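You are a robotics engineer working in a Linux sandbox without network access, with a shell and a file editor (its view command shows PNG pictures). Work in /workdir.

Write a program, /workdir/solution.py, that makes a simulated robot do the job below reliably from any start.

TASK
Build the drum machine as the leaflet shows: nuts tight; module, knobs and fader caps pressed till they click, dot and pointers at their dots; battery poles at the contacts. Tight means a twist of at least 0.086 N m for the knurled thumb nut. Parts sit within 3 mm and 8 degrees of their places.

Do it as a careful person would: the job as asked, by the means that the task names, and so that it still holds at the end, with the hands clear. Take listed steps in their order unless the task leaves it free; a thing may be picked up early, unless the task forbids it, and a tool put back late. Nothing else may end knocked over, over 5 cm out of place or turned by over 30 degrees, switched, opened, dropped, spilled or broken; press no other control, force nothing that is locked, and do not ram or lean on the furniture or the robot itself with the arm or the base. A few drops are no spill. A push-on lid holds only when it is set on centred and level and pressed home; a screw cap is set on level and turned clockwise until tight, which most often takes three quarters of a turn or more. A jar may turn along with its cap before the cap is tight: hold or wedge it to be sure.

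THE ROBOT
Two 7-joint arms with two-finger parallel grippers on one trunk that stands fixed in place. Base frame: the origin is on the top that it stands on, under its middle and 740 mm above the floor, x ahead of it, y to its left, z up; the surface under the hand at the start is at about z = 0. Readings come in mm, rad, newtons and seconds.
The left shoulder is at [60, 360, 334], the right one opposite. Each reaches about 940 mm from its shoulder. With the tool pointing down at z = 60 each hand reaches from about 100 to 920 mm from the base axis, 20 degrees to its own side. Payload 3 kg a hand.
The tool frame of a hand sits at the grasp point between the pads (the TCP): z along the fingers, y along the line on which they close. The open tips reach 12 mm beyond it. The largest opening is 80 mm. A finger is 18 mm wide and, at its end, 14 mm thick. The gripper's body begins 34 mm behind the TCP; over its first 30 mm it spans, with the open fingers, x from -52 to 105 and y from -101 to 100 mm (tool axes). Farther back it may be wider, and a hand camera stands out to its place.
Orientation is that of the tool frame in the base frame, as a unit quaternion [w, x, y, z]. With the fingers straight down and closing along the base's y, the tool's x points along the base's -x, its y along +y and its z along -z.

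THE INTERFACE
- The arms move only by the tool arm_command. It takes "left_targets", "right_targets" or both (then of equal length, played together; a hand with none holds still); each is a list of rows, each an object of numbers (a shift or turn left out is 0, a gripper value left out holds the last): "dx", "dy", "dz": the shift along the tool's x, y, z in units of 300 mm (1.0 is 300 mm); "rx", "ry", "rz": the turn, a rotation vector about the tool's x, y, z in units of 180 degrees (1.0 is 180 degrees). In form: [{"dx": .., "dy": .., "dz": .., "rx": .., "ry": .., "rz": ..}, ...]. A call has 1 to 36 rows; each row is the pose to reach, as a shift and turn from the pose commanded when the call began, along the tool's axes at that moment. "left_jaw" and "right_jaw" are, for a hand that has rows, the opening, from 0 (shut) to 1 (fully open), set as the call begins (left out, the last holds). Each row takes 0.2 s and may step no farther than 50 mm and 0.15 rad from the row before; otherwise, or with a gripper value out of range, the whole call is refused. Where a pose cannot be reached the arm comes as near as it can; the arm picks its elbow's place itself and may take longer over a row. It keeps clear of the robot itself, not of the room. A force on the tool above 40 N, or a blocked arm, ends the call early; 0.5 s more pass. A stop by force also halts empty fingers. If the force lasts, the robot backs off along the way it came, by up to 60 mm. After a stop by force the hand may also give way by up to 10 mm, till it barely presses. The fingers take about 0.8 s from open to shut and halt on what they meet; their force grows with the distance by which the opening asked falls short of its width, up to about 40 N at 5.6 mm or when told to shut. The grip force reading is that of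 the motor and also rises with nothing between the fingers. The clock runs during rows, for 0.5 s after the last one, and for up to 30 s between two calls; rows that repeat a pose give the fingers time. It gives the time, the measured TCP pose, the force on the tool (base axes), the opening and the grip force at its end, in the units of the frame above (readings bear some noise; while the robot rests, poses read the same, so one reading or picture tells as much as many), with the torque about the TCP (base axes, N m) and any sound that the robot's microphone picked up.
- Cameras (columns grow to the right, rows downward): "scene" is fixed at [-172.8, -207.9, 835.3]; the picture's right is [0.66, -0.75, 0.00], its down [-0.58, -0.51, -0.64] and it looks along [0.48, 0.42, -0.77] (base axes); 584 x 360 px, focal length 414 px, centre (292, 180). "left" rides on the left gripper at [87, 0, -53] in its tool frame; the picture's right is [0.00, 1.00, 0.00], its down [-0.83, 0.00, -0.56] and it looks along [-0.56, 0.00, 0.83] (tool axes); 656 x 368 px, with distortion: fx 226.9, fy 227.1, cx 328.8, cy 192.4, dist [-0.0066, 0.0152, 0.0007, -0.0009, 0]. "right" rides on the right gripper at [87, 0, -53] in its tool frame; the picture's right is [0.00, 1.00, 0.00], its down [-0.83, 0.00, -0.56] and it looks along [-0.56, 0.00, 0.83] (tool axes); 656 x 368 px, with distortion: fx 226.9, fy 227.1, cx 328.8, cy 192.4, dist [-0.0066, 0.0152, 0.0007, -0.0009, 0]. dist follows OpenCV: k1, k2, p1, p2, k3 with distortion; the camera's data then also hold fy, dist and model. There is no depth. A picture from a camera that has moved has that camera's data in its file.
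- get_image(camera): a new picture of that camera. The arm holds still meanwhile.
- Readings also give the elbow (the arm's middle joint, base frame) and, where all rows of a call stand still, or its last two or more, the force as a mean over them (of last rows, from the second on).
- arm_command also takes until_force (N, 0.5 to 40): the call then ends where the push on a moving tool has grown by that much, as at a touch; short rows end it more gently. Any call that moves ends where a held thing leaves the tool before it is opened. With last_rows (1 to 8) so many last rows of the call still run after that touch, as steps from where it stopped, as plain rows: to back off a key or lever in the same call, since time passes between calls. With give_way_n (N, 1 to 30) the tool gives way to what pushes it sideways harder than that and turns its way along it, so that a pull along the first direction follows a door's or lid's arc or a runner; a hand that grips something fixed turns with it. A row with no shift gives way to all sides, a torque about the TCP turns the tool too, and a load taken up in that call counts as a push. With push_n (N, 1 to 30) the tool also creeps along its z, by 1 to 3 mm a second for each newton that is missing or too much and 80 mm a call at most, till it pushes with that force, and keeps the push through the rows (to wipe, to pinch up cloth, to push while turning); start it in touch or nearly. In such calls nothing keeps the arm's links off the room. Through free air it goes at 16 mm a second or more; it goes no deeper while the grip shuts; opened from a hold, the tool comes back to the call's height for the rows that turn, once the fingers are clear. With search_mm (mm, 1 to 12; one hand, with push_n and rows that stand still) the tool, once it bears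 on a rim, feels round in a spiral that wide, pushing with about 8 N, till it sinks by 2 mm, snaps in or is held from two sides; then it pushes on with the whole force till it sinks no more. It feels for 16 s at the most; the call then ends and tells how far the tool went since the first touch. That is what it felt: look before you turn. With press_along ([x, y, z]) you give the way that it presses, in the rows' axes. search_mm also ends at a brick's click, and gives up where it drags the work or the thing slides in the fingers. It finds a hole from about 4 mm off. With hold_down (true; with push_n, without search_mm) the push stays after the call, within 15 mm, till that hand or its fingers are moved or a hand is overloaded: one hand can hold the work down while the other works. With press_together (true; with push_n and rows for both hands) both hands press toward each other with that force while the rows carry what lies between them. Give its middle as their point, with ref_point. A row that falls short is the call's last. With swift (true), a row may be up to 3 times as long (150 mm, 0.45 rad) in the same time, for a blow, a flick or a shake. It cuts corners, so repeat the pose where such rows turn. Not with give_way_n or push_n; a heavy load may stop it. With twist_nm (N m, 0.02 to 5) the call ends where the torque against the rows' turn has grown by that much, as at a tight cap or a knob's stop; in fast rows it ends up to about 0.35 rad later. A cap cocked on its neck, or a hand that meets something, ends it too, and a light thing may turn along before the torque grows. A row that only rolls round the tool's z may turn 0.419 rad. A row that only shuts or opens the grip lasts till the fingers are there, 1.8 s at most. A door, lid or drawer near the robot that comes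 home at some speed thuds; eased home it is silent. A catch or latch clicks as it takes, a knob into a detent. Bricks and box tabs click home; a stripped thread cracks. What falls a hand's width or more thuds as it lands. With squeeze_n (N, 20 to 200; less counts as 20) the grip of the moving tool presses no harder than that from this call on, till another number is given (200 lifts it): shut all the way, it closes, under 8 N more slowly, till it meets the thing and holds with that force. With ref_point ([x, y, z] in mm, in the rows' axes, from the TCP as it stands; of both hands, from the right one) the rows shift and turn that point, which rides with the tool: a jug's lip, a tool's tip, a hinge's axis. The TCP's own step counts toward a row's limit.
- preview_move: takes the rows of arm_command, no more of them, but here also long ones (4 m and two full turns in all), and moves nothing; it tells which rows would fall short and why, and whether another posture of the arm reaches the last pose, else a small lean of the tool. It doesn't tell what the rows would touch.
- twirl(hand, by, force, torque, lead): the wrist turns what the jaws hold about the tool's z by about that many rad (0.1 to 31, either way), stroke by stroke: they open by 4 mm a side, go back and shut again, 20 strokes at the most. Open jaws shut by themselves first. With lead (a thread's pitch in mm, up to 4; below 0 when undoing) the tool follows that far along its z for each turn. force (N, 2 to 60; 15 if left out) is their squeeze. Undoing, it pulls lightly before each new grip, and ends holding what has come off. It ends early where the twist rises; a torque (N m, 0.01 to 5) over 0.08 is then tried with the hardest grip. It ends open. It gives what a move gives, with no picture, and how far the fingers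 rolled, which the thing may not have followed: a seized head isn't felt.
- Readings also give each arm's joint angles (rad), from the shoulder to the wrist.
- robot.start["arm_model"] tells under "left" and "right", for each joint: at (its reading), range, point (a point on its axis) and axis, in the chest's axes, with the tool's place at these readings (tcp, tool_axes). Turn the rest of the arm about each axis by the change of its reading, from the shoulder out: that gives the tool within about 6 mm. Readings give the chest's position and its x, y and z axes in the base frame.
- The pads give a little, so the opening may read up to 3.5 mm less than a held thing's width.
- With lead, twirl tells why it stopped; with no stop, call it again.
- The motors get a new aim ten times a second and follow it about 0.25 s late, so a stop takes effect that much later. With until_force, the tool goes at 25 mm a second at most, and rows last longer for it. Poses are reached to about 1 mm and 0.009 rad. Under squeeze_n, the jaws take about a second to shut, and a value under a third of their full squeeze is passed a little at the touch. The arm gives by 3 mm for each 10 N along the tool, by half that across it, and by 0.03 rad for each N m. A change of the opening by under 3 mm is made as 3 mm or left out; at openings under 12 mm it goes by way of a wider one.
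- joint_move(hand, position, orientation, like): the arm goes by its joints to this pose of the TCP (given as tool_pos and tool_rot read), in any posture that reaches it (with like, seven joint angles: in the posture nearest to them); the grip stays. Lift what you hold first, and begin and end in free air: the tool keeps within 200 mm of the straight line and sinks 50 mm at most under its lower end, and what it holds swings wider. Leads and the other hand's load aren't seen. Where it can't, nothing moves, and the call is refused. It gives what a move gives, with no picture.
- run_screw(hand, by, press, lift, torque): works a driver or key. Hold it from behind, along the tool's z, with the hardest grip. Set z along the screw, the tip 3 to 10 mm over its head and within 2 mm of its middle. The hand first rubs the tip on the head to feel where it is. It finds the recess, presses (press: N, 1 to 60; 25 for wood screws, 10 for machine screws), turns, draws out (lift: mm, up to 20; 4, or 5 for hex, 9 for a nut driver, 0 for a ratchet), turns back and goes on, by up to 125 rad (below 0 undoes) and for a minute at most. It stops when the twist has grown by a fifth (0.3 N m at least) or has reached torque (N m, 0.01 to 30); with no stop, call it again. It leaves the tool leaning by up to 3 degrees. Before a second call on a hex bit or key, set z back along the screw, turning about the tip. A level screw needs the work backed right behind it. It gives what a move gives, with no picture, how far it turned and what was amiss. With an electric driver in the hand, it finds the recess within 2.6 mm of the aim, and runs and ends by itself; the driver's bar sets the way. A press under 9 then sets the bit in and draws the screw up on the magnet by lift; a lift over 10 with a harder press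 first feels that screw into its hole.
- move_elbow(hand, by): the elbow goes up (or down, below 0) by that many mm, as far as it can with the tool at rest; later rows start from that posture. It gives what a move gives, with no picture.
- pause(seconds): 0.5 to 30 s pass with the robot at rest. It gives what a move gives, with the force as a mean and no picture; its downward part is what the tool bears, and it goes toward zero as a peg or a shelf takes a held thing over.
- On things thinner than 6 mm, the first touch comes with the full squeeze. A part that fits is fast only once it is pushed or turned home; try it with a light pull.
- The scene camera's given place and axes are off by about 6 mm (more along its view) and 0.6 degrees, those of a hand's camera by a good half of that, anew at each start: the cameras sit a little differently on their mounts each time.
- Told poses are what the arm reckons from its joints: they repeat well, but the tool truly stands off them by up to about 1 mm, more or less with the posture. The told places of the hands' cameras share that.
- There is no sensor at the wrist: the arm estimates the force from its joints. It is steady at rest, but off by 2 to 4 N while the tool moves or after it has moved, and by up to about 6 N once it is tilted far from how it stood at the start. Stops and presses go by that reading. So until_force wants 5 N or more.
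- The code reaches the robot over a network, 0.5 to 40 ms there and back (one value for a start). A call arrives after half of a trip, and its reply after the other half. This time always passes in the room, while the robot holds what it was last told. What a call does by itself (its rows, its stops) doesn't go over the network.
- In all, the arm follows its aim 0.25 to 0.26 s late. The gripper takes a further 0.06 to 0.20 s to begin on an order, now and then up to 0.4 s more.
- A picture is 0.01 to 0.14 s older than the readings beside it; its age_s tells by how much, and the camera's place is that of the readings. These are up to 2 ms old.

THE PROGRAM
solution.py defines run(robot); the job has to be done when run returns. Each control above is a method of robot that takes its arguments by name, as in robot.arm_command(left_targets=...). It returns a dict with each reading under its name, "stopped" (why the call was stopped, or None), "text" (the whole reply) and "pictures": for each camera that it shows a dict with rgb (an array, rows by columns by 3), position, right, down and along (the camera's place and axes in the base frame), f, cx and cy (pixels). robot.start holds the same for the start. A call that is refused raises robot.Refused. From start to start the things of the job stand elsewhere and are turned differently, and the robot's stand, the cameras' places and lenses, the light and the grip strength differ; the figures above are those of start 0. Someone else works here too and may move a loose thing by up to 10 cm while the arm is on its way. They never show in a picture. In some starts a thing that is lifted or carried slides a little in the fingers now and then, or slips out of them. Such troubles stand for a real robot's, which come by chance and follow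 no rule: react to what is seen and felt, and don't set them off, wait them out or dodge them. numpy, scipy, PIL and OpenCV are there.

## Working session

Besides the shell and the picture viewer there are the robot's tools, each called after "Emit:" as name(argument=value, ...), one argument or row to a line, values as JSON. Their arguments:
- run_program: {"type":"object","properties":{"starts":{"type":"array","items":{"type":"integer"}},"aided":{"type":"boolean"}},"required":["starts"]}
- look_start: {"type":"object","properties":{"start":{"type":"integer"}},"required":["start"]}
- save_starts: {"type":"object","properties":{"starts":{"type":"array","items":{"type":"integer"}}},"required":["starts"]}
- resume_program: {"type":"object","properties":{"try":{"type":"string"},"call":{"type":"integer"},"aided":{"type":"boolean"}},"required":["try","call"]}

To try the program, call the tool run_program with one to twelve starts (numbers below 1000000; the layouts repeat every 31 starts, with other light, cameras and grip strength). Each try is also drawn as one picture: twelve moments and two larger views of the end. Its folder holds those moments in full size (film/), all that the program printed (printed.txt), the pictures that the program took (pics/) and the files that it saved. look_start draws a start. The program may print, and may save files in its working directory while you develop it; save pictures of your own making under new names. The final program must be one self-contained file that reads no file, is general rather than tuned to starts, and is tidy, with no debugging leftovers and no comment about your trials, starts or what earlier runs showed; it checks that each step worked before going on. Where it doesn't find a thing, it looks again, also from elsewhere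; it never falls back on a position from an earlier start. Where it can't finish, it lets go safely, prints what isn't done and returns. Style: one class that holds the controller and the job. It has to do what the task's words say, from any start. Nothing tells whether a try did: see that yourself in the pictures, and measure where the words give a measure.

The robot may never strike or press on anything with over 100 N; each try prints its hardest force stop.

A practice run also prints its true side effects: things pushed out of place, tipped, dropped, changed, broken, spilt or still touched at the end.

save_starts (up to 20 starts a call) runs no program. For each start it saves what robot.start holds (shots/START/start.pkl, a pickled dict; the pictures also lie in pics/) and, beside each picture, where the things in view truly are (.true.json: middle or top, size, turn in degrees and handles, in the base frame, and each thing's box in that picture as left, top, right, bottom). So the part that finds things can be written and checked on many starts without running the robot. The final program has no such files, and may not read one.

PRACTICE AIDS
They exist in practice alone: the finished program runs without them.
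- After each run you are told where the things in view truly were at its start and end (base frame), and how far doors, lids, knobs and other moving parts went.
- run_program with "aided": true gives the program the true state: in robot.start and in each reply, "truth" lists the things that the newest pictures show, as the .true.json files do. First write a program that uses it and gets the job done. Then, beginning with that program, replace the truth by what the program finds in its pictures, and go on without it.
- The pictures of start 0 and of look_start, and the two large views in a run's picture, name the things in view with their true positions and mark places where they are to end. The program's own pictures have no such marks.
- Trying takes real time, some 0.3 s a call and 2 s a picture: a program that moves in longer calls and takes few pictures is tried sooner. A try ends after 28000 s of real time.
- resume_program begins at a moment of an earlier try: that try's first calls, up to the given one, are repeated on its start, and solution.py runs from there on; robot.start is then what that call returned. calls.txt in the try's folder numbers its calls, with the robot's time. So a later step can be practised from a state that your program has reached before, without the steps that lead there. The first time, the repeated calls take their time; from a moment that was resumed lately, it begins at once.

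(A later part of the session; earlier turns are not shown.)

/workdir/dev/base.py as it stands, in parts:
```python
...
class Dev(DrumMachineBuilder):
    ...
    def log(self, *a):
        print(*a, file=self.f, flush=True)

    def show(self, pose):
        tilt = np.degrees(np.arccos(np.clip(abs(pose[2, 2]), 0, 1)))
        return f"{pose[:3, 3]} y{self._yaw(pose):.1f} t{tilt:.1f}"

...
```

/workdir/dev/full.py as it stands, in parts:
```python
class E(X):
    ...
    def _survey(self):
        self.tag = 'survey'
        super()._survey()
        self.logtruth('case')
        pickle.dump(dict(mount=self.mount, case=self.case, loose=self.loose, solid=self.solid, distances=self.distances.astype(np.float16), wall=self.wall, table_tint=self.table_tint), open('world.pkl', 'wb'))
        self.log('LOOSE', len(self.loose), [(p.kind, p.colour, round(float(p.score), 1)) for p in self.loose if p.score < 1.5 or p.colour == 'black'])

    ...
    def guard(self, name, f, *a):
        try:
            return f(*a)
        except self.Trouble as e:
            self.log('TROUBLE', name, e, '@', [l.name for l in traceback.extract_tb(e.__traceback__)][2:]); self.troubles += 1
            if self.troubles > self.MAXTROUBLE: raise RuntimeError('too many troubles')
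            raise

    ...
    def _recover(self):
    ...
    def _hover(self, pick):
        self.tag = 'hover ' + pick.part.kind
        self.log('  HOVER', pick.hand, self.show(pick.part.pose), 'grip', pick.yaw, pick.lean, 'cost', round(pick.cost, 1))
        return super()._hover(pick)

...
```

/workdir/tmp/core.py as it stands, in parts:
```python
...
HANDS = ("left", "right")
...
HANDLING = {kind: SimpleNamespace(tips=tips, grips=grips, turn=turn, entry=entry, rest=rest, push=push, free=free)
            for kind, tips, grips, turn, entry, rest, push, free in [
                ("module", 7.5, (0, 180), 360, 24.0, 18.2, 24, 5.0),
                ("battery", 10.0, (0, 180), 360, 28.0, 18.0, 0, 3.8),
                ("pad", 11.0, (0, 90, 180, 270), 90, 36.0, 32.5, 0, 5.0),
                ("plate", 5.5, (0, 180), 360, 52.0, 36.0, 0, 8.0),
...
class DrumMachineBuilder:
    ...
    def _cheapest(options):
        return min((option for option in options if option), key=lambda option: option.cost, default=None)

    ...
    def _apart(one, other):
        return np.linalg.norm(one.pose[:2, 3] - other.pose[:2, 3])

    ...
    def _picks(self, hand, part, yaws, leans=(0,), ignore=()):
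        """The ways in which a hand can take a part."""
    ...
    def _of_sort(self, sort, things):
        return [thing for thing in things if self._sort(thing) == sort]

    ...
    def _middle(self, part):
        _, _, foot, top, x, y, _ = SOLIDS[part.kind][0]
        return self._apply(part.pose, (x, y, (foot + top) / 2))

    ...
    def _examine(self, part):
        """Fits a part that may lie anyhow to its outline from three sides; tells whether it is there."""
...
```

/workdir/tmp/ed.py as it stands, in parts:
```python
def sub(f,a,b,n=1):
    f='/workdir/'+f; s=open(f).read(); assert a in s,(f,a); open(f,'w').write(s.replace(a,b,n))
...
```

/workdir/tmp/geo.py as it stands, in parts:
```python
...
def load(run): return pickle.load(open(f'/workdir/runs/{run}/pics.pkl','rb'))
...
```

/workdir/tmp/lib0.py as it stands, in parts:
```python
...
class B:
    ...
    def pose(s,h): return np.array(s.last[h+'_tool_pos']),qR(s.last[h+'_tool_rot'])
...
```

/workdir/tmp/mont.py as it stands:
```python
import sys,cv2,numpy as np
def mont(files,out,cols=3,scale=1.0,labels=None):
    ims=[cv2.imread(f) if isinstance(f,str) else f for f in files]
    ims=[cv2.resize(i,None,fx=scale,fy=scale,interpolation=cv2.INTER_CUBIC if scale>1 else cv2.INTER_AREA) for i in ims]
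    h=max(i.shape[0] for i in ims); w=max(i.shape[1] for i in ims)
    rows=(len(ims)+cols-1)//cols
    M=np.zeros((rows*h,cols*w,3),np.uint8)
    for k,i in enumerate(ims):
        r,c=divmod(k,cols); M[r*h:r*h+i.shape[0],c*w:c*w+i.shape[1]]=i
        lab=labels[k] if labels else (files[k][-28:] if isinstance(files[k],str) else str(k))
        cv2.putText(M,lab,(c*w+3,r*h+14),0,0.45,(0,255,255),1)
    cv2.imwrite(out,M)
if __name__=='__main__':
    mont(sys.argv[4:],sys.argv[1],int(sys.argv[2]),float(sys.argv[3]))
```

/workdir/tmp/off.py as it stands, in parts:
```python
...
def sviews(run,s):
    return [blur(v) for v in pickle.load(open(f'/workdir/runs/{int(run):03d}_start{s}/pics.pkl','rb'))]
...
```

```bash
cd /workdir && cat src/65_handle.py src/68_stray.py
```

```text
    # ------------------------------------------------------------------ handling

    def _close_by(self, hand, pose):
        """Whether a hand is about straight over a pose."""
        change = self._between(self.aim[hand], self._raised(pose, self.aim[hand][2, 3] - pose[2, 3]))
        return np.linalg.norm(change[:3]) < 20 and np.linalg.norm(change[3:]) < 12

    def _hover(self, pick):
        """Brings a hand over a part and measures it; tells whether it can be taken as planned."""
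        part = pick.part
        view = self._view_from(pick)
        self._update(view)
        if not any(part is other for other in self.loose):
            return False
        self._measure(view, part)
        return self._close_by(pick.hand, part.pose @ pick.grip) and bool(self._picks(pick.hand, part, [pick.yaw], [pick.lean]))

    def _grasp(self, pick):
        """Shuts a hand on the part under it, and finds how that sits in the fingers."""
        hand, part = pick.hand, pick.part
        grip = part.pose @ pick.grip
        sight = part.pose[:3, 3] - self._apply(self.aim[hand], CAMERA)
        self._line(hand, self._raised(grip, self.aim[hand][2, 3] - grip[2, 3] - 8), grip,
                   opening=pick.opening, until_force=12)
        part.measured = False
        self._expect_at(hand, grip)
        width = self._jaws(hand, 0, squeeze_n=200)
        if part.astray:
            gripped, pose = width > 7, part.pose
        else:
            askew = pick.yaw - 90 * round(pick.yaw / 90)
            pose = part.pose @ self._pose(yaw=askew * bool(SYMMETRY.get(part.kind)))
            gripped = abs(width + 0.7 - self._span(part.kind, np.linalg.inv(pose) @ grip)) < 2.5
        if not gripped:
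            raise self.Trouble(f"the fingers did not shut on the {part.kind}")
        part.pose = pose if part.astray else self._centred(self._snap(hand), part.kind, pose, sight)
        self._forget(part)
        self.held[hand] = SimpleNamespace(thing=part, pose=np.linalg.inv(self._tool(hand)) @ part.pose, width=width)

    def _centred(self, view, kind, pose, sight):
        """The pose of a part that the fingers have shut on, given the line of sight on which it was seen before."""
        across = view.tool[:3, 1]
        middle = self._apply(pose, (*HANDLE, 0) if kind == "plate" else (0, 0, 0))
        pose = self._shifted(pose, *(across * (across @ (view.tool[:3, 3] - middle))))
        ways = [(sight / np.linalg.norm(sight), np.arange(-2.5, 3, 0.5)), (across, (-0.5, 0, 0.5))]
        fit = self._locate(view, kind, pose, ways, 64 * (kind == "knob"))
        return fit.pose if fit.share > SURE else pose

    def _pick_up(self, pick):
        self.barred.append(pick)
        self._grasp(pick)
        self.barred.pop()
        hand = pick.hand
        self._line(hand, self._raised(self.aim[hand], pick.pose[2, 3] - self.aim[hand][2, 3]), rest=0)

    def _check_hold(self, view):
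        """Follows a part that has slid down or turned in the fingers."""
        held = self.held[view.camera]
        ways = [(np.eye(3)[2], np.arange(-9, 2.5, 0.5)), (view.tool[:3, 1], (-0.5, 0, 0.5))]
        fit = self._locate(view, held.thing.kind, view.tool @ held.pose, ways, 120 * (held.thing.kind == "knob"))
        if fit.share > SURE:
            held.pose = np.linalg.inv(view.tool) @ fit.pose

    def _let_go(self, hand, free):
        """Opens the fingers by so much and draws them straight up."""
        self.held[hand] = None
        self._jaws(hand, self.state[hand + "_width"] + free)
        self._draw_up(hand)

    def _draw_up(self, hand):
        self.aim[hand] = self._tool(hand)
        height = CARRY_HEIGHT + 22 - self.aim[hand][2, 3]
        if height > 5:
            self._line(hand, self._raised(self.aim[hand], max(height, 30)), rest=2)
            self.aim[hand] = self._tool(hand)

    def _set_down(self, hand, spots):
        """Sets what a hand holds on the table, in the handiest of some poses."""
        held = self.held[hand]
        poses = [spot @ np.linalg.inv(held.pose) for spot in spots]
        goals = [(self._dip(hand, pose, 0.0, held.width + 10, (), self._joints(hand)), pose) for pose in poses]
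        for goal, pose in sorted((pair for pair in goals if pair[0]), key=lambda pair: pair[0].cost):
            self._update(self._view_from(goal))
            if self._dip(hand, pose, 0.0, held.width + 10, ()):
                self._line(hand, self._raised(pose, 10), until_force=12, rest=0)
                self._expect_at(hand, self._raised(pose, 10))
                self._line(hand, self._raised(pose, -1), step=2.5, until_force=8)
                held.thing.pose = self._tool(hand) @ held.pose
                held.thing.pose, held.thing.astray = self._standing(held.thing), False
                self.loose.append(held.thing)
                return self._let_go(hand, 8.0)
        raise self.Trouble(f"there is no room to set the {held.thing.kind} down")

    def _put_aside(self, hand, lean=None):
        """Sets what a hand holds down at a free place, with the tool leaning as it does or as given."""
        held, tool = self.held[hand], self._tool(hand)
        lean = np.degrees(np.arcsin(tool[2, 0])) if lean is None else lean
        spots = []
        for turn in range(0, 360, 45):
            pose = self._down(0, 0, 0, self._yaw(tool) + turn, lean)
            lying = pose @ held.pose
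            lowest = min(self._apply(lying, self._corners(*SOLIDS[held.thing.kind]))[:, 2].min(),
                         self._apply(pose, self._finger_points(0, 0))[:, 2].min() - 2.5)
            spots += [self._shifted(lying, *(spot[:2, 3] - lying[:2, 3]), -lowest)
                      for spot in self._spots(held.thing, self._yaw(lying), [hand])]
        self._set_down(hand, spots)

    def _in_case(self, hand):
        """The pose of what a hand holds, in the case's frame."""
        return np.linalg.inv(self.case.pose) @ self._tool(hand) @ self.held[hand].pose

    def _insert(self, hand, step, grip):
        """Lowers the part in a hand onto its seat, feeling for the way in if it bears on a rim."""
        def sunk():
            return self.clicked and way.push or self._in_case(hand)[2, 3] < way.rest + 1.8

        way = HANDLING[step.kind]
        pose = self._seat(step) @ grip
        over = self._shifted(pose, z=way.entry + 4 - step.seat[2])
        self._line(hand, self._shifted(pose, z=self.aim[hand][2, 3] - pose[2, 3] - 2), over, until_force=12)
        self._expect_at(hand, over)
        if step.kind != "pad":
            self._align(hand, over)
        self.clicked, self.run = False, 0.0
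        self._line(hand, self._shifted(self.aim[hand], z=way.rest - 0.7 - way.entry - 4), step=2.5, until_force=9)
        if not sunk() and step.kind not in ("pad", "plate"):
            self._play(hand, [self.aim[hand]] * 3, push_n=8, search_mm=3)
        if not sunk():
            raise self.Trouble(f"the {step.kind} does not go into its seat")

    def _point(self, hand):
        """Turns the knob in a hand on its shaft till it points at its dot."""
        for _ in range(3):
            self._check_hold(self._snap(hand))
            askew = self._yaw(self._in_case(hand))
            if abs(askew) < 3:
                return
            knob = self.aim[hand] @ self.held[hand].pose
            self._line(hand, knob @ self._pose(yaw=-askew) @ np.linalg.inv(self.held[hand].pose), rest=2)
        raise self.Trouble("the knob does not turn to its dot")

    def _press(self, hand, step):
        """Presses the part in a hand till it clicks."""
        for more in (0, 3, 6):
            if not self.clicked:
                self._play(hand, [self.aim[hand]] * 10, push_n=HANDLING[step.kind].push + more)
        if not self.clicked:
            self._misgive(f"the {step.kind} does not click")

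    def _roll(self, hand, place, yaw, turn, opening=None, wait=0, **options):
        """Rolls a hand at a place by a turn that ends at a yaw, after some rows' wait for the jaws."""
        count = int(np.ceil(abs(turn) / 23.5))
        rows = [self._down(*place, yaw + turn * (row / count - 1)) for row in range(1, count + 1)]
        self._play(hand, [self.aim[hand]] * wait + rows, opening, **options)
        self._expect_at(hand, rows[-1])

    def _screw(self, hand, step):
        """Runs the nut in a hand down its stud in strokes of the wrist, and tightens it."""
        back, on = self._stroke(hand, self._joints(hand))
        end = self._yaw(self.aim[hand]) - on
        nut = self._tool(hand) @ self.held[hand].pose
        axis = (*nut[:2, 3], self._seat(step)[2, 3] + HANDLING["nut"].tips + TIP + 2)
        opening = SOLIDS["nut"][0][0] + HANDLING["nut"].free
        self.held[hand] = None
        self._jaws(hand, opening)
        self._line(hand, self._down(*axis, end + on), rest=0)
        turn = on
        while self.run < FREE_RUN:
            self._roll(hand, axis, end, -turn, 0, 2, squeeze_n=20)
            if self.state[hand + "_width"] < 10:
                raise self.Trouble("the nut is not on its stud")
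            self.run += turn
            turn = np.clip(FREE_RUN - self.run, 30, back + on) if self.run < FREE_RUN else min(back + on, 150)
            self._roll(hand, axis, end + turn, turn, opening, 1)
        for _ in range(int(1500 / turn)):
            self._call("twirl", hand=hand, by=np.radians(turn), torque=NUT_TORQUE, lead=PITCH)
            self.aim[hand] = self._tool(hand)
            if "torque asked" in self.state["text"]:
                return
            self._line(hand, self._down(*axis, end + turn), opening=opening, rest=0)
        raise self.Trouble("the nut does not get tight")

    # ------------------------------------------------------------------ parts that have fallen

    def _middle(self, part):
        _, _, foot, top, x, y, _ = SOLIDS[part.kind][0]
        return self._apply(part.pose, (x, y, (foot + top) / 2))

    def _standing(self, part):
        """The pose that a part would have if it stood upright on the table where it is."""
        pose = self._pose(*self._middle(part)[:2], 0.0, np.degrees(np.arctan2(*part.pose[1::-1, 0])))
        return pose @ self._pose(-SOLIDS[part.kind][0][4])

    def _fitted(self):
        """The parts on the case that the plate does not cover."""
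        covered = ("module", "battery") * any(step.kind == "plate" for step in self.done)
        return [self._thing(*self._sort(step), self._seat(step)) for step in self.done if step.kind not in covered]

    def _unexplained(self, view, colour, part=None):
        """The patches of a colour that no known thing, other than a given part, accounts for."""
        known = [hull for other in self.loose + self._fitted() if other.colour == colour and other is not part
                 for hull in self._hulls(other.kind, other.pose)]
        return self._blobs(self._tint(view), colour, ~self._paint(view, known, grow=2))

    def _suspects(self, view, sort):
        """Where a view may show a part of some sort, on the table or on the case; the likeliest first."""
        case = self._paint(view, self._hulls("case", self.case.pose, BULK))
        matches = [self._match(view, blob, sort[0], 30.0 * self._lookup(case, blob.middle, False))
                   for blob in self._unexplained(view, sort[1])]
        parts = [self._thing(*sort, pose, cover) for cover, pose in matches if cover > 0.3]
        return sorted((part for part in parts if self._mapped(part) < 60), key=lambda part: -part.score)[:3]

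    def _examine(self, part):
        """Fits a part that may lie anyhow to its outline from three sides; tells whether it is there."""
        middle = self._middle(part)
        ways = self._ring(2, 0)[:, :2].T
        outlines = []
        for view in self._circle(HANDS, self._pose(*middle[:2]), 3):
            blobs = [blob for blob in self._unexplained(view, part.colour, part)
                     if np.linalg.norm(self._backproject(view, blob.middle, middle[2]) - middle) < 30]
            if blobs:
                outlines.append((view, (max(blobs, key=lambda blob: blob.area).hull @ ways).max(0) + 0.5))
        if len(outlines) < 2:
            return False
        inside = self._apply(np.linalg.inv(part.pose), middle)
        corners = self._corners(*SOLIDS[part.kind]) - inside

        def misses(twist, start):
            points = self._apply(self._twisted(start, twist), corners)
            return np.concatenate([(self._project(view, points) @ ways).max(0) - reach for view, reach in outlines])

        starts = [self._twisted(np.eye(4), np.r_[0, 0, 0, turn]) for turn in np.array([[0, 0, 0], [180, 0, 0], [90, 0, 0], [0, 90, 0]])]
        starts = [self._pose(*middle, yaw) @ start for start in starts for yaw in range(0, 360, 45)]
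        fit, start = min(((least_squares(misses, np.zeros(6), loss="soft_l1", args=(start,), max_nfev=25), start)
                          for start in starts), key=lambda pair: pair[0].cost)
        if np.abs(fit.fun).mean() > 2.0:
            return False
        part.pose = self._twisted(start, fit.x) @ self._pose(*-inside)
        part.astray |= self._aloft(part)
        if not part.astray:
            part.pose = self._standing(part)
        return True

    def _aloft(self, part):
        """Whether a part lies on something other than the table."""
        return self._distance(self.case, self._middle(part)) < 0 or self._middle(part)[2] > 27

    @staticmethod
    def _finger_points(span, opening):
        """Points, in the tool's frame, that fill the room which the fingers take to shut from an opening to a span."""
        return np.array([(x, side * y, z) for z, half, thick in ((TIP, 9, FINGER), (-5, 9, 15), (-22, 11, 27))
                         for x in np.linspace(-half, half, 5) for side in (-1, 1)
                         for y in np.linspace(span / 2, opening / 2 + thick, 7)])

    def _pinches(self, part):
        """The ways across a fallen part that lie about level, as (direction, span, whether to tip it about that)."""
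        length, width, foot, top = SOLIDS[part.kind][0][:4]
        pose = part.pose
        if width:
            flat = [(pose[:3, 0], BATTERY_LENGTH if part.kind == "battery" else length, True),
                    (pose[:3, 1], width, width == length or abs(pose[2, 0]) > 0.7)]
        else:
            level = np.degrees(np.arctan2(-pose[2, 0], pose[2, 1]))
            flat = [((pose @ self._pose(yaw=level + turn))[:3, 0], length, True) for turn in range(0, 180, 45)]
        return [pinch for pinch in flat + [(pose[:3, 2], top - foot, abs(pose[2, 0]) > 0.7 and width)]
                if abs(pinch[0][2]) < 0.6]

    def _reach_in(self, part, yaw, lean, span):
        """The deepest tool pose on a fallen part that leaves the fingers room, with the opening and a cost."""
        things = [self._thing("works", None, self.case.pose), *self._fitted()]
        corners = self._apply(part.pose, self._corners(SOLIDS[part.kind][0]))
        middle = self._middle(part)
        least = 3.5 - (corners[:, 2].max() - middle[2]) if SOLIDS[part.kind][0][1] else 0.0
        for depth, room in product(np.arange(3.0, least - 0.1, -1.5), (GRIP_ROOM, 3.0)):
            pose = self._down(*middle, yaw, lean) @ self._pose(z=depth - TIP)
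            points = self._apply(pose, self._finger_points(span, span + 2 * room))
            if min(points[:, 2].min(), *(self._distance(thing, points).min() for thing in things)) > 1.2:
                return pose, span + 2 * room, (3 - depth) / 2 + (GRIP_ROOM - room) / 4
        return None

    def _stray_picks(self, part):
        """The ways to take a fallen part: so as to tip it on over, or else just to move it to a free place."""
        aloft = self._aloft(part)
        picks = []
        for (way, span, tips), side, (lean, end, cost) in product(self._pinches(part), (1, -1), TIPPINGS):
            yaw = np.degrees(np.arctan2(-side * way[0], side * way[1]))
            found = (lean == end or tips and not aloft) and self._reach_in(part, yaw, lean, span)
            if found:
                pose, opening, shallow = found
                sense = np.sign(end - lean)
                cost += shallow + 5 * abs(way[2]) - 6 * sense * pose[:3, 1] @ part.axis
                for hand in HANDS:
                    pick = self._dip(hand, pose, max(0.0, pose[2, 3] - 30), opening, [part] + [self.case] * aloft,
                                     self._joints(hand))
                    if pick:
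                        vars(pick).update(part=part, grip=np.linalg.inv(part.pose) @ pose, opening=opening,
                                          end=end, sense=sense, cost=pick.cost + cost)
                        picks.append(pick)
        return picks

    def _right(self, part):
        """Takes a fallen part off the case, or tips it over on to its next side."""
        if not self._examine(part):
            part.astray, part.doubts = False, part.doubts + 1
            if self._aloft(part):
                self._forget(part)
            return
        pick = self._cheapest(self._stray_picks(part))
        if not pick:
            self.barred.clear()
            raise self.Trouble(f"neither hand can get hold of the fallen {part.kind}")
        self._view_from(pick)
        self._pick_up(pick)
        carried = np.linalg.inv(self.aim[pick.hand][:3, :3]) @ part.axis
        self._put_aside(pick.hand, pick.end)
        part.axis = self.aim[pick.hand][:3, :3] @ ([0, pick.sense, 0] if pick.sense else carried)
```

```bash
cd /workdir && cat src/70_job.py src/99_run.py dev/full.py dev/xlib.py dev/base.py build.sh lg.sh sm.sh tmp/off.py tmp/ed.py
```

```text
    # ------------------------------------------------------------------ the job

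    def _fetch(self, step):
        """Takes up a part for a step, in a grip that can bring it to its seat; gives the hand."""
        sort = self._sort(step)
        for _ in range(16):
            if all(part.doubts for part in self._of_sort(sort, self.loose)):
                self._search(sort)
            parts = self._of_sort(sort, self.loose)
            if not parts:
                raise self.Trouble(f"no {step.colour} {step.kind} is to be seen")
            parts = [part for part in parts if part.doubts == min(other.doubts for other in parts)]
            strays = [part for part in parts if part.astray]
            if strays:
                self._right(strays[0])
                continue
            seatings = {hand: self._seatings(hand, step) for hand in HANDS}
            plan = any(seatings.values()) and (self._plan(parts, step, seatings) or self._relay_plan(parts, step, seatings))
            if not plan:
                self.barred.clear()
                for part in parts:
                    part.doubts += 1
                raise self.Trouble(f"neither hand can bring the {step.kind} to its seat")
            hand = plan.pick.hand
            if step.kind == "plate" and plan.spot is None and self.gauged != hand:
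                if self._gauge(plan.seating, step):
                    self.gauged = hand
            elif self._hover(plan.pick):
                self._pick_up(plan.pick)
                if plan.spot is None:
                    return hand
                self._set_down(hand, [plan.spot])
        raise self.Trouble(f"the {step.kind} is not where it is seen")

    def _gauge(self, seating, step):
        """Measures the case with an empty hand from over a seat; gives the picture if the hand is still over it."""
        view = self._view_from(seating)
        return self._track_case(view) and self._close_by(seating.hand, self._seat(step) @ seating.grip) and view

    def _deliver(self, hand, step):
        """Brings the part in a hand over its seat; gives the tool's pose on the part as it is to sit.

        The plate hides the case from the camera, so for it the case has to be gauged beforehand.
        """
        held = self.held[hand]
        for _ in range(4):
            ready = self.gauged == hand if step.kind == "plate" else not held.thing.astray
            seating = ready and self._cheapest(self._seatings(hand, step))
            if not seating:
                self._put_aside(hand)
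                raise self.Trouble(f"the {step.kind} has to be taken anew")
            turn = seating.grip @ held.pose
            view = self._view_from(seating)
            self._check_hold(view)
            grip = turn @ np.linalg.inv(held.pose)
            if step.kind == "plate" or self._track_case(view, self._hulls(step.kind, view.tool @ held.pose)):
                if self._close_by(hand, self._seat(step) @ grip):
                    return grip
        raise self.Trouble(f"the {step.kind} does not come over its seat")

    def _regrip(self, step):
        """Takes hold again of a part that was left on its seat; gives the hand."""
        seating = self._cheapest(seating for hand in HANDS for seating in self._seatings(hand, step))
        view = seating and self._gauge(seating, step)
        if not view:
            self.barred.clear()
            raise self.Trouble(f"no hand comes over the {step.kind}")
        pose = self._on_seat(view, step)
        if pose is None:
            self.placed = False
            raise self.Trouble(f"the {step.kind} has left its seat")
        vars(seating).update(part=self._thing(*self._sort(step), pose),
                             opening=self._span(step.kind, seating.grip) + HANDLING[step.kind].free)
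        self._grasp(seating)
        return seating.hand

    def _misgive(self, reason):
        """Has a part's last work done again; if that changes nothing, says so and leaves it be."""
        self.misgivings += 1
        if self.misgivings <= 2:
            raise self.Trouble(reason)
        print(f"Not sure: {reason}.")

    def _verify(self, hand, step):
        """Checks in a picture that a step's part sits as it should."""
        view = self._snap(hand)
        pose = self._on_seat(view, step) if step.kind == "plate" or self._track_case(view) else None
        miss = np.full(6, np.inf) if pose is None else self._between(self._seat(step), pose)
        if np.linalg.norm(miss[:3]) > 4 or abs(miss[5]) > 8:
            self._misgive(f"the {step.kind} does not sit right")

    def _attempt(self, step):
        """Does what is left of a step."""
        way = HANDLING[step.kind]
        hand = next((hand for hand in HANDS if self.held[hand]), None)
        if self.placed:
            hand = self._regrip(step)
            if not way.push and step.kind != "nut":
                self.placed = False
                self._draw_up(hand)
        if not self.placed:
            hand = hand or self._fetch(step)
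            self._insert(hand, step, self._deliver(hand, step))
            self.placed = True
        if step.kind == "knob" and not self.clicked:
            self._point(hand)
        if way.push:
            self._press(hand, step)
        if step.kind == "nut":
            self._screw(hand, step)
        self._let_go(hand, way.free)
        self._verify(hand, step)

    def _recover(self):
        """Gets the hands up and free after some trouble, and looks for what has slipped out of them."""
        self.gauged = None
        for hand in HANDS:
            if self._tool(hand)[2, 3] < CARRY_HEIGHT and (self.placed or not self.held[hand]):
                self.aim[hand] = self._tool(hand)
                self._let_go(hand, 5.0)
            self._draw_up(hand)
        lost, self.lost = self.lost, None
        if lost and not self.placed:
            self._search(self._sort(lost.thing), [(lost.hand, *self._tool(lost.hand)[:2, 3], 300.0)])

    def _complete(self, action, *arguments):
        """Tries something till it works, and recovers in between."""
        for attempt in range(ATTEMPTS):
            try:
                if attempt:
                    self._recover()
                return action(*arguments)
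            except self.Trouble:
                if attempt == ATTEMPTS - 1:
                    raise

    def _withdraw(self):
        """Sets down what is still held and takes the hands up and away."""
        for hand in HANDS:
            if self.held[hand] and self.placed:
                self._let_go(hand, 5.0)
            self._draw_up(hand)
            if self.held[hand]:
                self._put_aside(hand)
            if self.case:
                self._park(hand, self.case.pose[:3, 3])

    def build(self):
        """Does the whole job, or as much of it as it can."""
        try:
            self._complete(self._survey)
            for step in STEPS:
                self.barred, self.placed, self.misgivings = [], False, 0
                self._complete(self._attempt, step)
                self.done.append(step)
        except self.Trouble as trouble:
            print(f"Stopped: {trouble}.")
            print("Not done:", ", ".join(f"{step.colour} {step.kind}" for step in STEPS[len(self.done):]))
        try:
            self._withdraw()
        except self.Trouble as trouble:
            print(f"The hands could not be taken away: {trouble}.")

def run(robot):
    DrumMachineBuilder(robot).build()


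class E(X):
    MAXTROUBLE = 9

    def _fit(self, shots, pose, freedoms, reaches, mount=None, **k):
        f = super()._fit(shots, pose, freedoms, reaches, mount, **k)
        if mount is not None: self.log('CAL', len(shots), self.show(f.pose), f.mount, f.matched, round(f.share, 2))
        elif not self.quiet: self.log('    fit', len(shots), len(freedoms), self.show(f.pose), 'd', self._between(pose, f.pose), f.matched, round(f.share, 2))
        return f
    quiet = False
    troubles = 0

    def _find_large(self, kind, views):
        self.quiet = True
        try: r = super()._find_large(kind, views)
        finally: self.quiet = False
        self.log('FOUND', kind, r and (self.show(r.pose), r.score))
        return r

    def _survey(self):
        self.tag = 'survey'
        super()._survey()
        self.logtruth('case')
        pickle.dump(dict(mount=self.mount, case=self.case, loose=self.loose, solid=self.solid, distances=self.distances.astype(np.float16), wall=self.wall, table_tint=self.table_tint), open('world.pkl', 'wb'))
        self.log('LOOSE', len(self.loose), [(p.kind, p.colour, round(float(p.score), 1)) for p in self.loose if p.score < 1.5 or p.colour == 'black'])

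    def _snap(self, camera):
        v = super()._snap(camera)
        k = self.pics[-1]; k.case = self.case and self.case.pose.copy(); k.done = len(self.done); k.placed = self.placed
        k.held = self.held.get(camera) and (self.held[camera].thing.kind, self.held[camera].pose.copy())
        k.loose = [(p.kind, p.colour, p.pose.copy()) for p in self.loose]
        return v

    def guard(self, name, f, *a):
        try:
            return f(*a)
        except self.Trouble as e:
            self.log('TROUBLE', name, e, '@', [l.name for l in traceback.extract_tb(e.__traceback__)][2:]); self.troubles += 1
            if self.troubles > self.MAXTROUBLE: raise RuntimeError('too many troubles')
            raise

    def _attempt(self, step):
        self.log(f'STEP {len(self.done)} {step.kind} {step.colour} t{self.state["clock"]:.0f} real {time.time() - self.t0:.0f} call {self.ncall}')
        self.guard('attempt', super()._attempt, step)

    def _recover(self):
        self.tag = 'recover'
        if self.lost:
            self.log('SLIP', self.lost.thing.kind, 'from', self.lost.thing.pose[:2, 3], 'at', self._tool(self.lost.hand)[:3, 3])
            kind = self.lost.thing.kind
            self.guard('recover', super()._recover); self.logtruth(kind)
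        else:
            self.guard('recover', super()._recover)

    def _update(self, view):
        before = [(p, p.pose.copy()) for p in self.loose]
        super()._update(view)
        for p, pose in before:
            if not any(p is o for o in self.loose): self.log('GONE', p.kind, p.colour, pose[:2, 3])
            elif np.abs(pose - p.pose).max() > 6: self.log('MOVED', p.kind, p.colour, pose[:2, 3], p.pose[:2, 3])
        for p in self.loose:
            if not any(p is o for o, _ in before): self.log('NEW', p.kind, p.colour, p.pose[:2, 3], round(p.score, 2))

    def _hover(self, pick):
        self.tag = 'hover ' + pick.part.kind
        self.log('  HOVER', pick.hand, self.show(pick.part.pose), 'grip', pick.yaw, pick.lean, 'cost', round(pick.cost, 1))
        return super()._hover(pick)

    def _regrip(self, step):
        self.tag = 'regrip ' + step.kind; self.log('REGRIP')
        return super()._regrip(step)

    def _search(self, sort, first=()):
        self.tag = 'search'; self.log('SEARCH', sort, first)
        return super()._search(sort, first)

    def _point(self, hand):
        self.tag = 'point knob'
        super()._point(hand); self.log('  POINTED', self.show(self._in_case(hand)))

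    def _check_hold(self, view):
        before = self.held[view.camera].pose
        super()._check_hold(view)
        self.log('  HOLD', self.held[view.camera].thing.kind, self._between(view.tool @ before, view.tool @ self.held[view.camera].pose))

    def _on_seat(self, view, step):
        p = super()._on_seat(view, step)
        self.log('  ONSEAT', step.kind, None if p is None else self._between(self._seat(step), p))
        return p

    def _grasp(self, pick):
        self.tag = 'grasp ' + pick.part.kind
        super()._grasp(pick)
        self.log('  HELD', self.show(np.linalg.inv(self.held[pick.hand].pose)))

    def _deliver(self, hand, step):
        self.tag = 'seat ' + step.kind
        return super()._deliver(hand, step)

    def _set_down(self, hand, spots):
        self.tag = 'setdown'; self.log('RELAY', hand, self.held[hand].thing.kind)
        return super()._set_down(hand, spots)

    def _align(self, hand, pose):
        super()._align(hand, pose); self.log('  ALIGNED', self._between(self._tool(hand), pose))

    def _insert(self, hand, step, grip):
        try: super()._insert(hand, step, grip)
        finally:
            if self.held[hand]: self.log('  INSERTED', step.kind, 'foot-rest', round(self._in_case(hand)[2, 3] - HANDLING[step.kind].rest, 1), 'off', self._between(self._seat(step) @ grip, self._tool(hand)))

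    def _verify(self, hand, step):
        self.tag = 'verify ' + step.kind
        try: super()._verify(hand, step)
        finally:
            seat = self._seat(step)[:2, 3]
            for t in self.truth or []:
                if 'case' in t['name'] or np.hypot(*(seat - t['centre'][:2])) < 15 and step.kind in t['name']:
                    self.log('    TRUTH', t['name'], t['centre'], t['yaw'], t['tilt'], t['foot_top_z'])


JOB = E


PL = np.eye(6)[[0, 1, 5]]
XY = np.eye(6)[[0, 1]]


class X(Dev):
    def go(self, hand, pose):
        qs = self._solve(hand, pose)
        cost = self._strain(hand, qs) + 0.05 * np.abs(qs - self._joints(hand)).sum(1)
        return self._swing(hand, pose, qs[cost.argmin()])

    def true(self, name, k=0):
        t = [t for t in self.truth if name in t['name']][k]
        return self._pose(t['centre'][0], t['centre'][1], 0, t['yaw'])

    def logtruth(self, *names):
        for t in self.truth or []:
            if any(n in t['name'] for n in names):
                self.log('    TRUTH', t['name'], t['centre'], t['yaw'], t['tilt'], t['foot_top_z'])

    def pic(self, hand, tag):
        self.tag = tag
        return self._snap(hand)

    def calib(self, hand, case, yaws):
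        E = self._board_edges(); shots = []
        for yaw, z in yaws:
            self.go(hand, self._down(case[0, 3], case[1, 3], z, yaw))
            v = self.pic(hand, 'calib'); shots.append((v, v.rgb[..., 0].copy(), lambda p: E, self._finger_mask(v)))
        f = self._fit(shots, case, PL, [8, 6, 4, 3, 2, 2], np.zeros(6))
        self.mount[hand], self.case = f.mount, f.pose
        self.log('CAL', hand, self.show(f.pose), f.mount.tolist(), f.share)

    def fitpart(self, v, kind, pose, free=PL, reaches=(5, 3, 2)):
        g = self._fit([self._part_shot(v, kind)], pose, free, reaches)
        self.log('FIT', kind, self.show(g.pose), g.matched, round(g.share, 2))
        return g.pose

    def fitcase(self, v, hide=()):
        g = self._fit(self._case_shots(v, hide), self.case, PL, [4, 2, 2])
        self.log('FIT case', self.show(g.pose), g.matched, round(g.share, 2))
        return g.pose

    def known5(self):
        self.mount['left'] = np.array([2.3, 0.55, -3.6, -0.12, -0.08, 0.06]); self.mount['right'] = np.array([-2.06, 0.26, -2.13, 0.26, 0.27, -0.21]); self.case = self._pose(311.0, 30.2, 0, -90.15)

    def grab(self, h, kind, p, width, tip, gyaw=0, free=PL, squeeze=None):
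        p0 = p
        self.go(h, p @ self._down(0, 0, 120, gyaw))
        self._line(h, p @ self._down(0, 0, 55, gyaw), opening=min(80, width + 20))
        p = self.fitpart(self.pic(h, kind + ' hover'), kind, p, free)
        self._line(h, p @ self._down(0, 0, TIP + tip, gyaw))
        self.pic(h, kind + ' before grip')
        self._jaws(h, 0, **({'squeeze_n': squeeze} if squeeze else {}))
        v = self.pic(h, kind + ' gripped')
        held = np.linalg.inv(self._tool(h)) @ p; held[1, 3] = 0
        self._line(h, self._shifted(self.aim[h], z=80))
        if self.state[h + '_width'] < 2: raise self.Trouble('lost')
        self.pic(h, kind + ' lifted')
        return held

    def bring(self, h, kind, held, tgt, z):
        r = self.go(h, self._shifted(tgt @ np.linalg.inv(held), z=60))
        if r['stopped']: raise self.Trouble('lost')
        self._line(h, self._shifted(tgt @ np.linalg.inv(held), z=z + 10))
        self.pic(h, kind + ' over seat')
        self._line(h, self._shifted(tgt @ np.linalg.inv(held), z=z))
        self.log('  err', self._between(tgt, self._tool(h) @ held))

    def steps(self, h, held, tgt, n, dz=2, fmax=12):
        for k in range(n):
            r = self._line(h, self._shifted(self.aim[h], z=-dz), rest=2)
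            self.log('  err', self._between(tgt, self._tool(h) @ held))
            if r['stopped'] or r[h + '_force'][2] > fmax: break

    def fetch(self, h, kind, name, p, width, tip, tgt, z, gyaw=0, free=PL, sym=360, **k):
        for _ in range(3):
            try:
                held = self.grab(h, kind, p, width, tip, gyaw, free, **k)
                self.bring(h, kind, held, tgt, z)
                return held
            except self.Trouble:
                self._line(h, self._shifted(self.aim[h], z=60), opening=80)
                self.pic(h, 'lost')
                ts = [t for t in self.truth if name in t['name']]
                t = min(ts, key=lambda t: np.hypot(*(np.array(t['centre'][:2]) - self._tool(h)[:2, 3])))
                self.log('LOST', t)
                y0 = self._yaw(p)
                p = self._pose(*t['centre'][:2], 0, y0 if sym == 0 else y0 + (t['yaw'] - y0 + sym / 2) % sym - sym / 2)

    def preview(self, h, pose):
        tw = self._between(self.aim[h], pose).reshape(2, 3) @ self.aim[h][:3, :3] / [[300.], [180.]]
        t = time.time()
        r = self.robot.preview_move(**{h + '_targets': [dict(zip(("dx", "dy", "dz", "rx", "ry", "rz"), tw.ravel().tolist()))]})
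        self.log('PREVIEW', h, self.show(pose), r['text'][-230:].split('(row 1:')[-1], round(time.time() - t, 1))


import pickle, time, traceback
np.set_printoptions(precision=2, suppress=True, linewidth=220)


class Spy:
    def __init__(self, robot):
        self.inner = robot

    def __getattr__(self, name):
        return getattr(self.inner, name)

    def get_image(self, **k):
        self.last = self.inner.get_image(**k)
        return self.last


class Dev(DrumMachineBuilder):
    def __init__(self, robot):
        self.f = open('log.txt', 'w'); self.pics = []; self.tag = ''; self.t0 = time.time(); self.ncall = 0
        self.truth = robot.start.get('truth')
        super().__init__(Spy(robot))

    def log(self, *a):
        print(*a, file=self.f, flush=True)

    def show(self, pose):
        tilt = np.degrees(np.arccos(np.clip(abs(pose[2, 2]), 0, 1)))
        return f"{pose[:3, 3]} y{self._yaw(pose):.1f} t{tilt:.1f}"

    def _call(self, control, **arguments):
        t = time.time()
        hand = arguments.get('hand') or ('left' if 'left_targets' in arguments else 'right')
        opts = {k: (len(v) if k.endswith('targets') else (round(v * 80, 1) if k.endswith('jaw') else v)) for k, v in arguments.items() if k not in ('hand', 'orientation', 'like', 'position')}
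        try:
            r = super()._call(control, **arguments)
        except self.Trouble as e:
            self.log('   REFUSED', control, opts, e); raise
        self.ncall += 1
        extra = ' | '.join(l for l in r['text'].split('\n') if not l.startswith(('left_', 'right_', 'chest', 'clock', 'left joints', 'right joints', 'truth')))
        self.log(f"  #{self.ncall} {control[:5]} {hand[0]} {opts} -> {self.show(self._tool(hand))} F{r[hand+'_force']} T{r[hand+'_torque']} w{r[hand+'_width']} g{r[hand+'_grip_force']} q{self._joints(hand)} t{r['clock']:.0f} r{time.time()-t:.1f}", ('STOP ' + str(r['stopped'])) if r['stopped'] else '', extra)
        return r

    def _snap(self, camera):
        view = super()._snap(camera)
        self.ncall += 1
        self.truth = self.robot.last.get('truth')
        keep = SimpleNamespace(**vars(view)); keep.rgb = self.robot.last['pictures'][camera]['rgb']; keep.tag = self.tag; keep.truth = self.truth
        keep.mount = self.mount[camera].copy(); keep.case = self.case
        keep.joints = {h: self._joints(h) for h in HANDS}; keep.tools = {h: self._tool(h) for h in HANDS}
        view.index = keep.index = len(self.pics)
        self.log(f"  #{self.ncall} pic {len(self.pics)} {camera} {self.tag}")
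        self.pics.append(keep)
        return view

    def save(self):
        pickle.dump(self.pics, open('pics.pkl', 'wb'))

    def main(self):
        self.build()


def run(robot):
    job = JOB(robot)
    try:
        job.main()
    except Exception:
        job.log(traceback.format_exc()); print(traceback.format_exc()[-120:])
    finally:
        job.log('real time', round(time.time() - job.t0), 'cpu', round(time.process_time()), 'calls', job.ncall)
        job.save()


JOB = Dev
#!/bin/bash
# ./build.sh            -> final solution.py ; ./build.sh dev/x.py -> practice build with logging
cd /workdir
if [ -z "$1" ]; then cat src/[0-9]*.py > solution.py; else cat src/[0-9]*.py dev/base.py "$@" > solution.py; fi
cat src/[0-9]*.py > tmp/core.py
python3 -m py_compile solution.py && wc -l solution.py
#!/bin/bash
# ./lg.sh RUN START : a run's log without joints/torques
d=$(ls -d /workdir/runs/$1_start${2:-*} | tail -1); echo $d
sed -E "s/ q\[[^]]*\]//; s/ T\[[^]]*\]//; s/'(left|right)_targets': /n/; s/'(left|right)_jaw'/jaw/; s/arm_c //; s/ r[0-9]+\.[0-9]//; s/; the commanded pose is now the measured one//g; s/'until_force'/uf/; s/ t0\.[0-4]//; s/ +/ /g; s/stopped: [^|]*//; s/\[ /[/g; s/the force on the tool changed by as much as was asked[^|]*/TOUCH /; s/ \(the readings are from after the stop\)//" $d/log.txt
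#!/bin/bash
# ./sm.sh RUN START.. : what went unusually in a run
r=$1; shift
for s in "$@"; do echo "== $s"; ./lg.sh $r $s | awk '/^STEP/{st=$2" "$3; if(st==last) next; last=st; n++; tm=$5} /TROUBLE|SLIP|RELAY|GONE|NEW|MOVED|REFUSED|Error|FOUND.*None|VERIFY.*BAD|out of reach|thud|crack|SEARCH/{print "["st"] "$0} /real time/{print "last step", st, tm, $0}' | cut -c1-${W:-170}; done
import sys,pickle,numpy as np,cv2
sys.path.insert(0,'/workdir/tmp')
from types import SimpleNamespace as NS
from core import *
from mont import mont
np.set_printoptions(precision=2, suppress=True, linewidth=220)
def builder(start=5,cls=DrumMachineBuilder):
    st=pickle.load(open(f'/workdir/shots/{start}/start.pkl','rb'))
    return cls(NS(start=st))
def blur(v):
    w=NS(**vars(v)); w.raw=v.rgb; w.rgb=cv2.GaussianBlur(v.rgb.astype(np.float32),(0,0),.6); w.light=cv2.GaussianBlur((v.rgb.astype(np.float32)/255)**2.2,(0,0),.6); return w
def views(run):
    import glob
    d=glob.glob(f'/workdir/runs/{int(run):03d}_*')[0]
    return [blur(v) for v in pickle.load(open(d+'/pics.pkl','rb'))]
def oldview(p):
    T=np.eye(4); T[:3,3],T[:3,:3]=p[p['cam']+'_pose']
    return blur(NS(camera=p['cam'],rgb=p['rgb'],centre=np.array(p['position'],float),axes=np.stack([p['right'],p['down'],p['along']],1),focal=np.array([p['f'],p.get('fy',p['f'])]),middle=np.array([p['cx'],p['cy']]),dist=np.array(p.get('dist',np.zeros(5))),tool=T,width=p[p['cam']+'_w'],tag=p['tag']))
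def gam(im,g=0.65): return (255*(np.clip(im,0,255)/255.)**g).astype(np.uint8)
def crop(b,v,centre,half=40,s=5,pts=(),g=.65,mount=None):
    u=b._project(v,centre,mount); x0,y0=u-half
    M=np.array([[s,0,-x0*s],[0,s,-y0*s]],float)
    im=np.ascontiguousarray(gam(cv2.warpAffine(v.raw,M,(int(2*half*s),)*2,flags=cv2.INTER_CUBIC),g)[...,::-1])
    for P,col in pts:
        for q in (b._project(v,P,mount) if P.shape[1]==3 else P): cv2.circle(im,(int(round((q[0]-x0)*s)),int(round((q[1]-y0)*s))),1,col,-1)
    return im
def ortho(b,v,pose,box,s=4,z=0,g=.65):
    x0,x1,y0,y1=box
    X,Y=np.meshgrid(x0+(np.arange(int((x1-x0)*s))+.5)/s,y1-(np.arange(int((y1-y0)*s))+.5)/s)
    uv=b._project(v,b._apply(pose,np.stack([X,Y,np.full_like(X,z)],-1))).astype(np.float32)
    return np.ascontiguousarray(gam(cv2.remap(v.raw,uv[...,0],uv[...,1],cv2.INTER_CUBIC),g)[...,::-1])
def sh(b,p): return f"{p[:3,3]} y{b._yaw(p):.2f} t{np.degrees(np.arccos(min(1,abs(p[2,2])))):.1f}"
def sviews(run,s):
    return [blur(v) for v in pickle.load(open(f'/workdir/runs/{int(run):03d}_start{s}/pics.pkl','rb'))]
import glob
def world(s):
    d=sorted(glob.glob(f'/workdir/runs/0[23][07-9]_start{s}/world.pkl'))[-1]
    b=builder(s); vars(b).update(pickle.load(open(d,'rb'))); b.distances=b.distances.astype(np.float32)
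    V=[blur(v) for v in pickle.load(open(d.replace('world','pics'),'rb'))]
    b.state=dict(b.state)
    for h in HANDS: b.state[h+'_joint angles']=(b._rest_posture(h,b.case.pose[:3,3])*b.arms[h].signs).tolist()
    return b,V
import os
_world=world
def world(s,fresh=False):
    b,V=_world(s); f=f'/workdir/tmp/map{s}.pkl'
    if fresh or not os.path.exists(f):
        b.solid[:]=True; b._carve(V[:-4]); pickle.dump((np.packbits(b.solid),b.distances.astype(np.float16)),open(f,'wb'))
    so,d=pickle.load(open(f,'rb')); b.solid=np.unpackbits(so)[:b.solid.size].reshape(b.solid.shape)>0; b.distances=d.astype(np.float32)
    return b,V
def sub(f,a,b,n=1):
    f='/workdir/'+f; s=open(f).read(); assert a in s,(f,a); open(f,'w').write(s.replace(a,b,n))
def func(f,name,new):
    """replaces a whole method"""
    import re
    f='/workdir/'+f; s=open(f).read()
    m=re.search(r'(    @\w+\n)?    def '+name+r'\(.*?(?=\n\n    (def |@|# ---)|\n*\Z)',s,re.S); assert m,(f,name)
    open(f,'w').write(s[:m.start()]+new.strip('\n')+s[m.end():])

def drop(f,name):
    import re
    f='/workdir/'+f; s=open(f).read()
    m=re.search(r'\n\n(    @\w+\n)?    def '+name+r'\(.*?(?=\n\n    (def |@|# ---)|\n*\Z)',s,re.S); assert m,(f,name)
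    open(f,'w').write(s[:m.start()]+s[m.end():])
```

```bash
cd /workdir && head -30 dev/e18.py; ls runs | tail -30; tail -5 runs/033_start14/calls.txt; grep -n "STEP 0" runs/033_start*/log.txt; python3 -c "
import pickle,sys
sys.path.insert(0,'tmp')
from off import *
V=sviews(33,14); print(V[20].truth[:3])"
```

```text
import re


class E(X):
    def pv(self, h, poses):
        a = self.aim[h]; rows = []
        for p in poses:
            tw = self._between(a, p).reshape(2, 3) @ a[:3, :3] / [[300.], [180.]]
            rows.append(dict(zip(("dx", "dy", "dz", "rx", "ry", "rz"), tw.ravel().tolist())))
        r = self.robot.preview_move(**{h + '_targets': rows})
        m = re.search(r'row (\d+): ([^;)]*)', r['text'])
        return (int(m.group(1)), m.group(2)) if m else (None, r['text'][-60:])

    def main(self):
        self._rise(); self.solid[:] = False; self.distances[:] = 999
        self._take_over('left', np.array([150., -250.]))
        h = 'left'; data = []
        self._jaws(h, 42)
        for az in (70,):
            u = np.array([np.cos(np.radians(az)), np.sin(np.radians(az))])
            for yaw in range(-250, 40, 22):
                g = self._reach(h, [self._down(*(np.array([60, -360]) + 270 * u), 130, yaw)], 42)
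                if not g: continue
                try: self._travel(g)
                except self.Trouble as e: self.log('no way', e); continue
                for z in (23, 60, 100):
                    rs = np.arange(240, 100, -4.)
                    k, why = self.pv(h, [self._down(*(np.array([60, -360]) + r * u), z, yaw) for r in rs])
                    self.log('PROBE', az, yaw, z, k and rs[k - 1], why); data.append((az, yaw, z, k and rs[k - 1], why, g.joints))
        pickle.dump(data, open('probe.pkl', 'wb'))
027_start0
027_start1
027_start7
027_start8
028_start10
028_start11
028_start12
028_start13
028_start14
028_start15
028_start2
028_start3
028_start4
028_start5
028_start6
028_start9
029_start5
030_start1
030_start14
030_start3
030_start5
031_start2
032_start1
032_start14
032_start3
032_start5
033_start1
033_start14
033_start3
033_start5
547 1017.0 s arm_command
548 1018.4 s arm_command
549 1018.4 s get_image
550 1022.0 s joint_move
551 1023.9 s joint_move
runs/033_start1/log.txt:58:STEP 0 module purple t86 real 82 call 49
runs/033_start14/log.txt:58:STEP 0 module purple t82 real 77 call 49
runs/033_start3/log.txt:58:STEP 0 module purple t83 real 82 call 49
runs/033_start5/log.txt:57:STEP 0 module purple t85 real 80 call 48
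[{'name': 'drum machine case', 'centre': [316.0, 106.0, 26.0], 'size': [234.0, 186.0, 52.0], 'yaw': -90.0, 'tilt': 0, 'foot_top_z': [0.0, 52.0]}, {'name': 'square battery', 'centre': [468.0, 41.0, 9.0], 'size': [49.0, 26.0, 17.0], 'yaw': 26.0, 'tilt': 0, 'foot_top_z': [0.0, 17.0]}, {'name': 'red drum pad', 'centre': [489.0, 173.0, 9.0], 'size': [34.0, 34.0, 18.0], 'yaw': -105.0, 'tilt': 0, 'foot_top_z': [0.0, 18.0]}]
```

```bash
cd /workdir && cat > dev/which.py <<'EOF'


def which(robot):
    """The layout of this start (practice only)."""
    import glob
    for f in glob.glob('/workdir/shots/*/start.pkl'):
        st = pickle.load(open(f, 'rb'))
        if np.allclose(st['left_tool_pos'] + st['right_tool_pos'], robot.start['left_tool_pos'] + robot.start['right_tool_pos'], atol=0.3):
            return int(f.split('/')[-2])
EOF
cat >> dev/full.py <<'EOF'
EOF
python3 - <<'EOF'
import sys; sys.path.insert(0,'/workdir/tmp')
from ed import *
sub('dev/full.py','''    def _point(self, hand):''','''    def _examine(self, part):
        self.tag = 'examine ' + part.kind
        t = time.process_time(); r = super()._examine(part)
        self.log('EXAMINED', r, part.kind, self._middle(part), 'up', part.pose[2, :3], 'astray', part.astray, 'cpu', round(time.process_time() - t, 1))
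        self.near(part)
        return r

    def near(self, part):
        for t in self.truth or []:
            if part.kind in t['name'] and np.hypot(*(self._middle(part)[:2] - t['centre'][:2])) < 40:
                self.log('    TRUTH', t['name'], t['centre'], t['yaw'], t['tilt'], t['foot_top_z'])

    def _pick_up(self, pick):
        if pick.part.astray: self.log('  STRAYPICK', pick.hand, self.show(pick.part.pose @ pick.grip), getattr(pick, 'end', None), getattr(pick, 'sense', None), round(pick.opening, 1), round(pick.cost, 1))
        return super()._pick_up(pick)

    def _point(self, hand):''')
EOF
cat > dev/e19.py <<'EOF'


class E19(E):
    MAXTROUBLE = 30

    def main(self):
        self._survey()
        s = which(self.robot)
        sorts = [('module', 'purple'), ('battery', 'orange'), ('cap', 'orange')] if s in (14, 3) else [('pad', 'red'), ('nut', 'yellow'), ('knob', 'teal')]
        for sort in sorts:
            part = max(self._of_sort(sort, self.loose), key=lambda p: -abs(p.pose[0, 3] - 400) - abs(p.pose[1, 3]) / 3)
            for k in range(4):
                self.log('STEP', k, sort, self.state['clock'])
                try:
                    if self.lost or k: self._recover()
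                    if not any(part is o for o in self.loose):
                        part = min(self._of_sort(sort, self.loose), key=lambda p: self._apart(p, part))
                    part.astray = True
                    self.guard('right', self._right, part)
                    pick = self._cheapest(p for h in HANDS for p in self._picks(h, part, HANDLING[part.kind].grips))
                    if pick:
                        try: self.log('MEASURED', self._hover(pick))
                        finally: self.near(part)
                except self.Trouble as e:
                    self.log('T', e)
                except Exception:
                    self.log(traceback.format_exc()); break


JOB = E19
EOF
./build.sh dev/xlib.py dev/which.py dev/full.py dev/e19.py; python3 - <<'EOF'
import pickle,numpy as np
a=[(s,pickle.load(open(f'/workdir/shots/{s}/start.pkl','rb'))) for s in (1,3,5,14)]
for s,st in a: print(s,st['left_tool_pos'],st['right_tool_pos'])
EOF
```

```text
2250 solution.py
1 [609.7, 220.7, 254.2] [619.6, -251.9, 270.8]
3 [585.4, 315.6, 313.8] [579.9, -188.0, 331.1]
5 [580.7, 203.0, 290.2] [512.1, -216.8, 315.7]
14 [542.1, 344.9, 265.8] [518.0, -147.2, 344.5]
```

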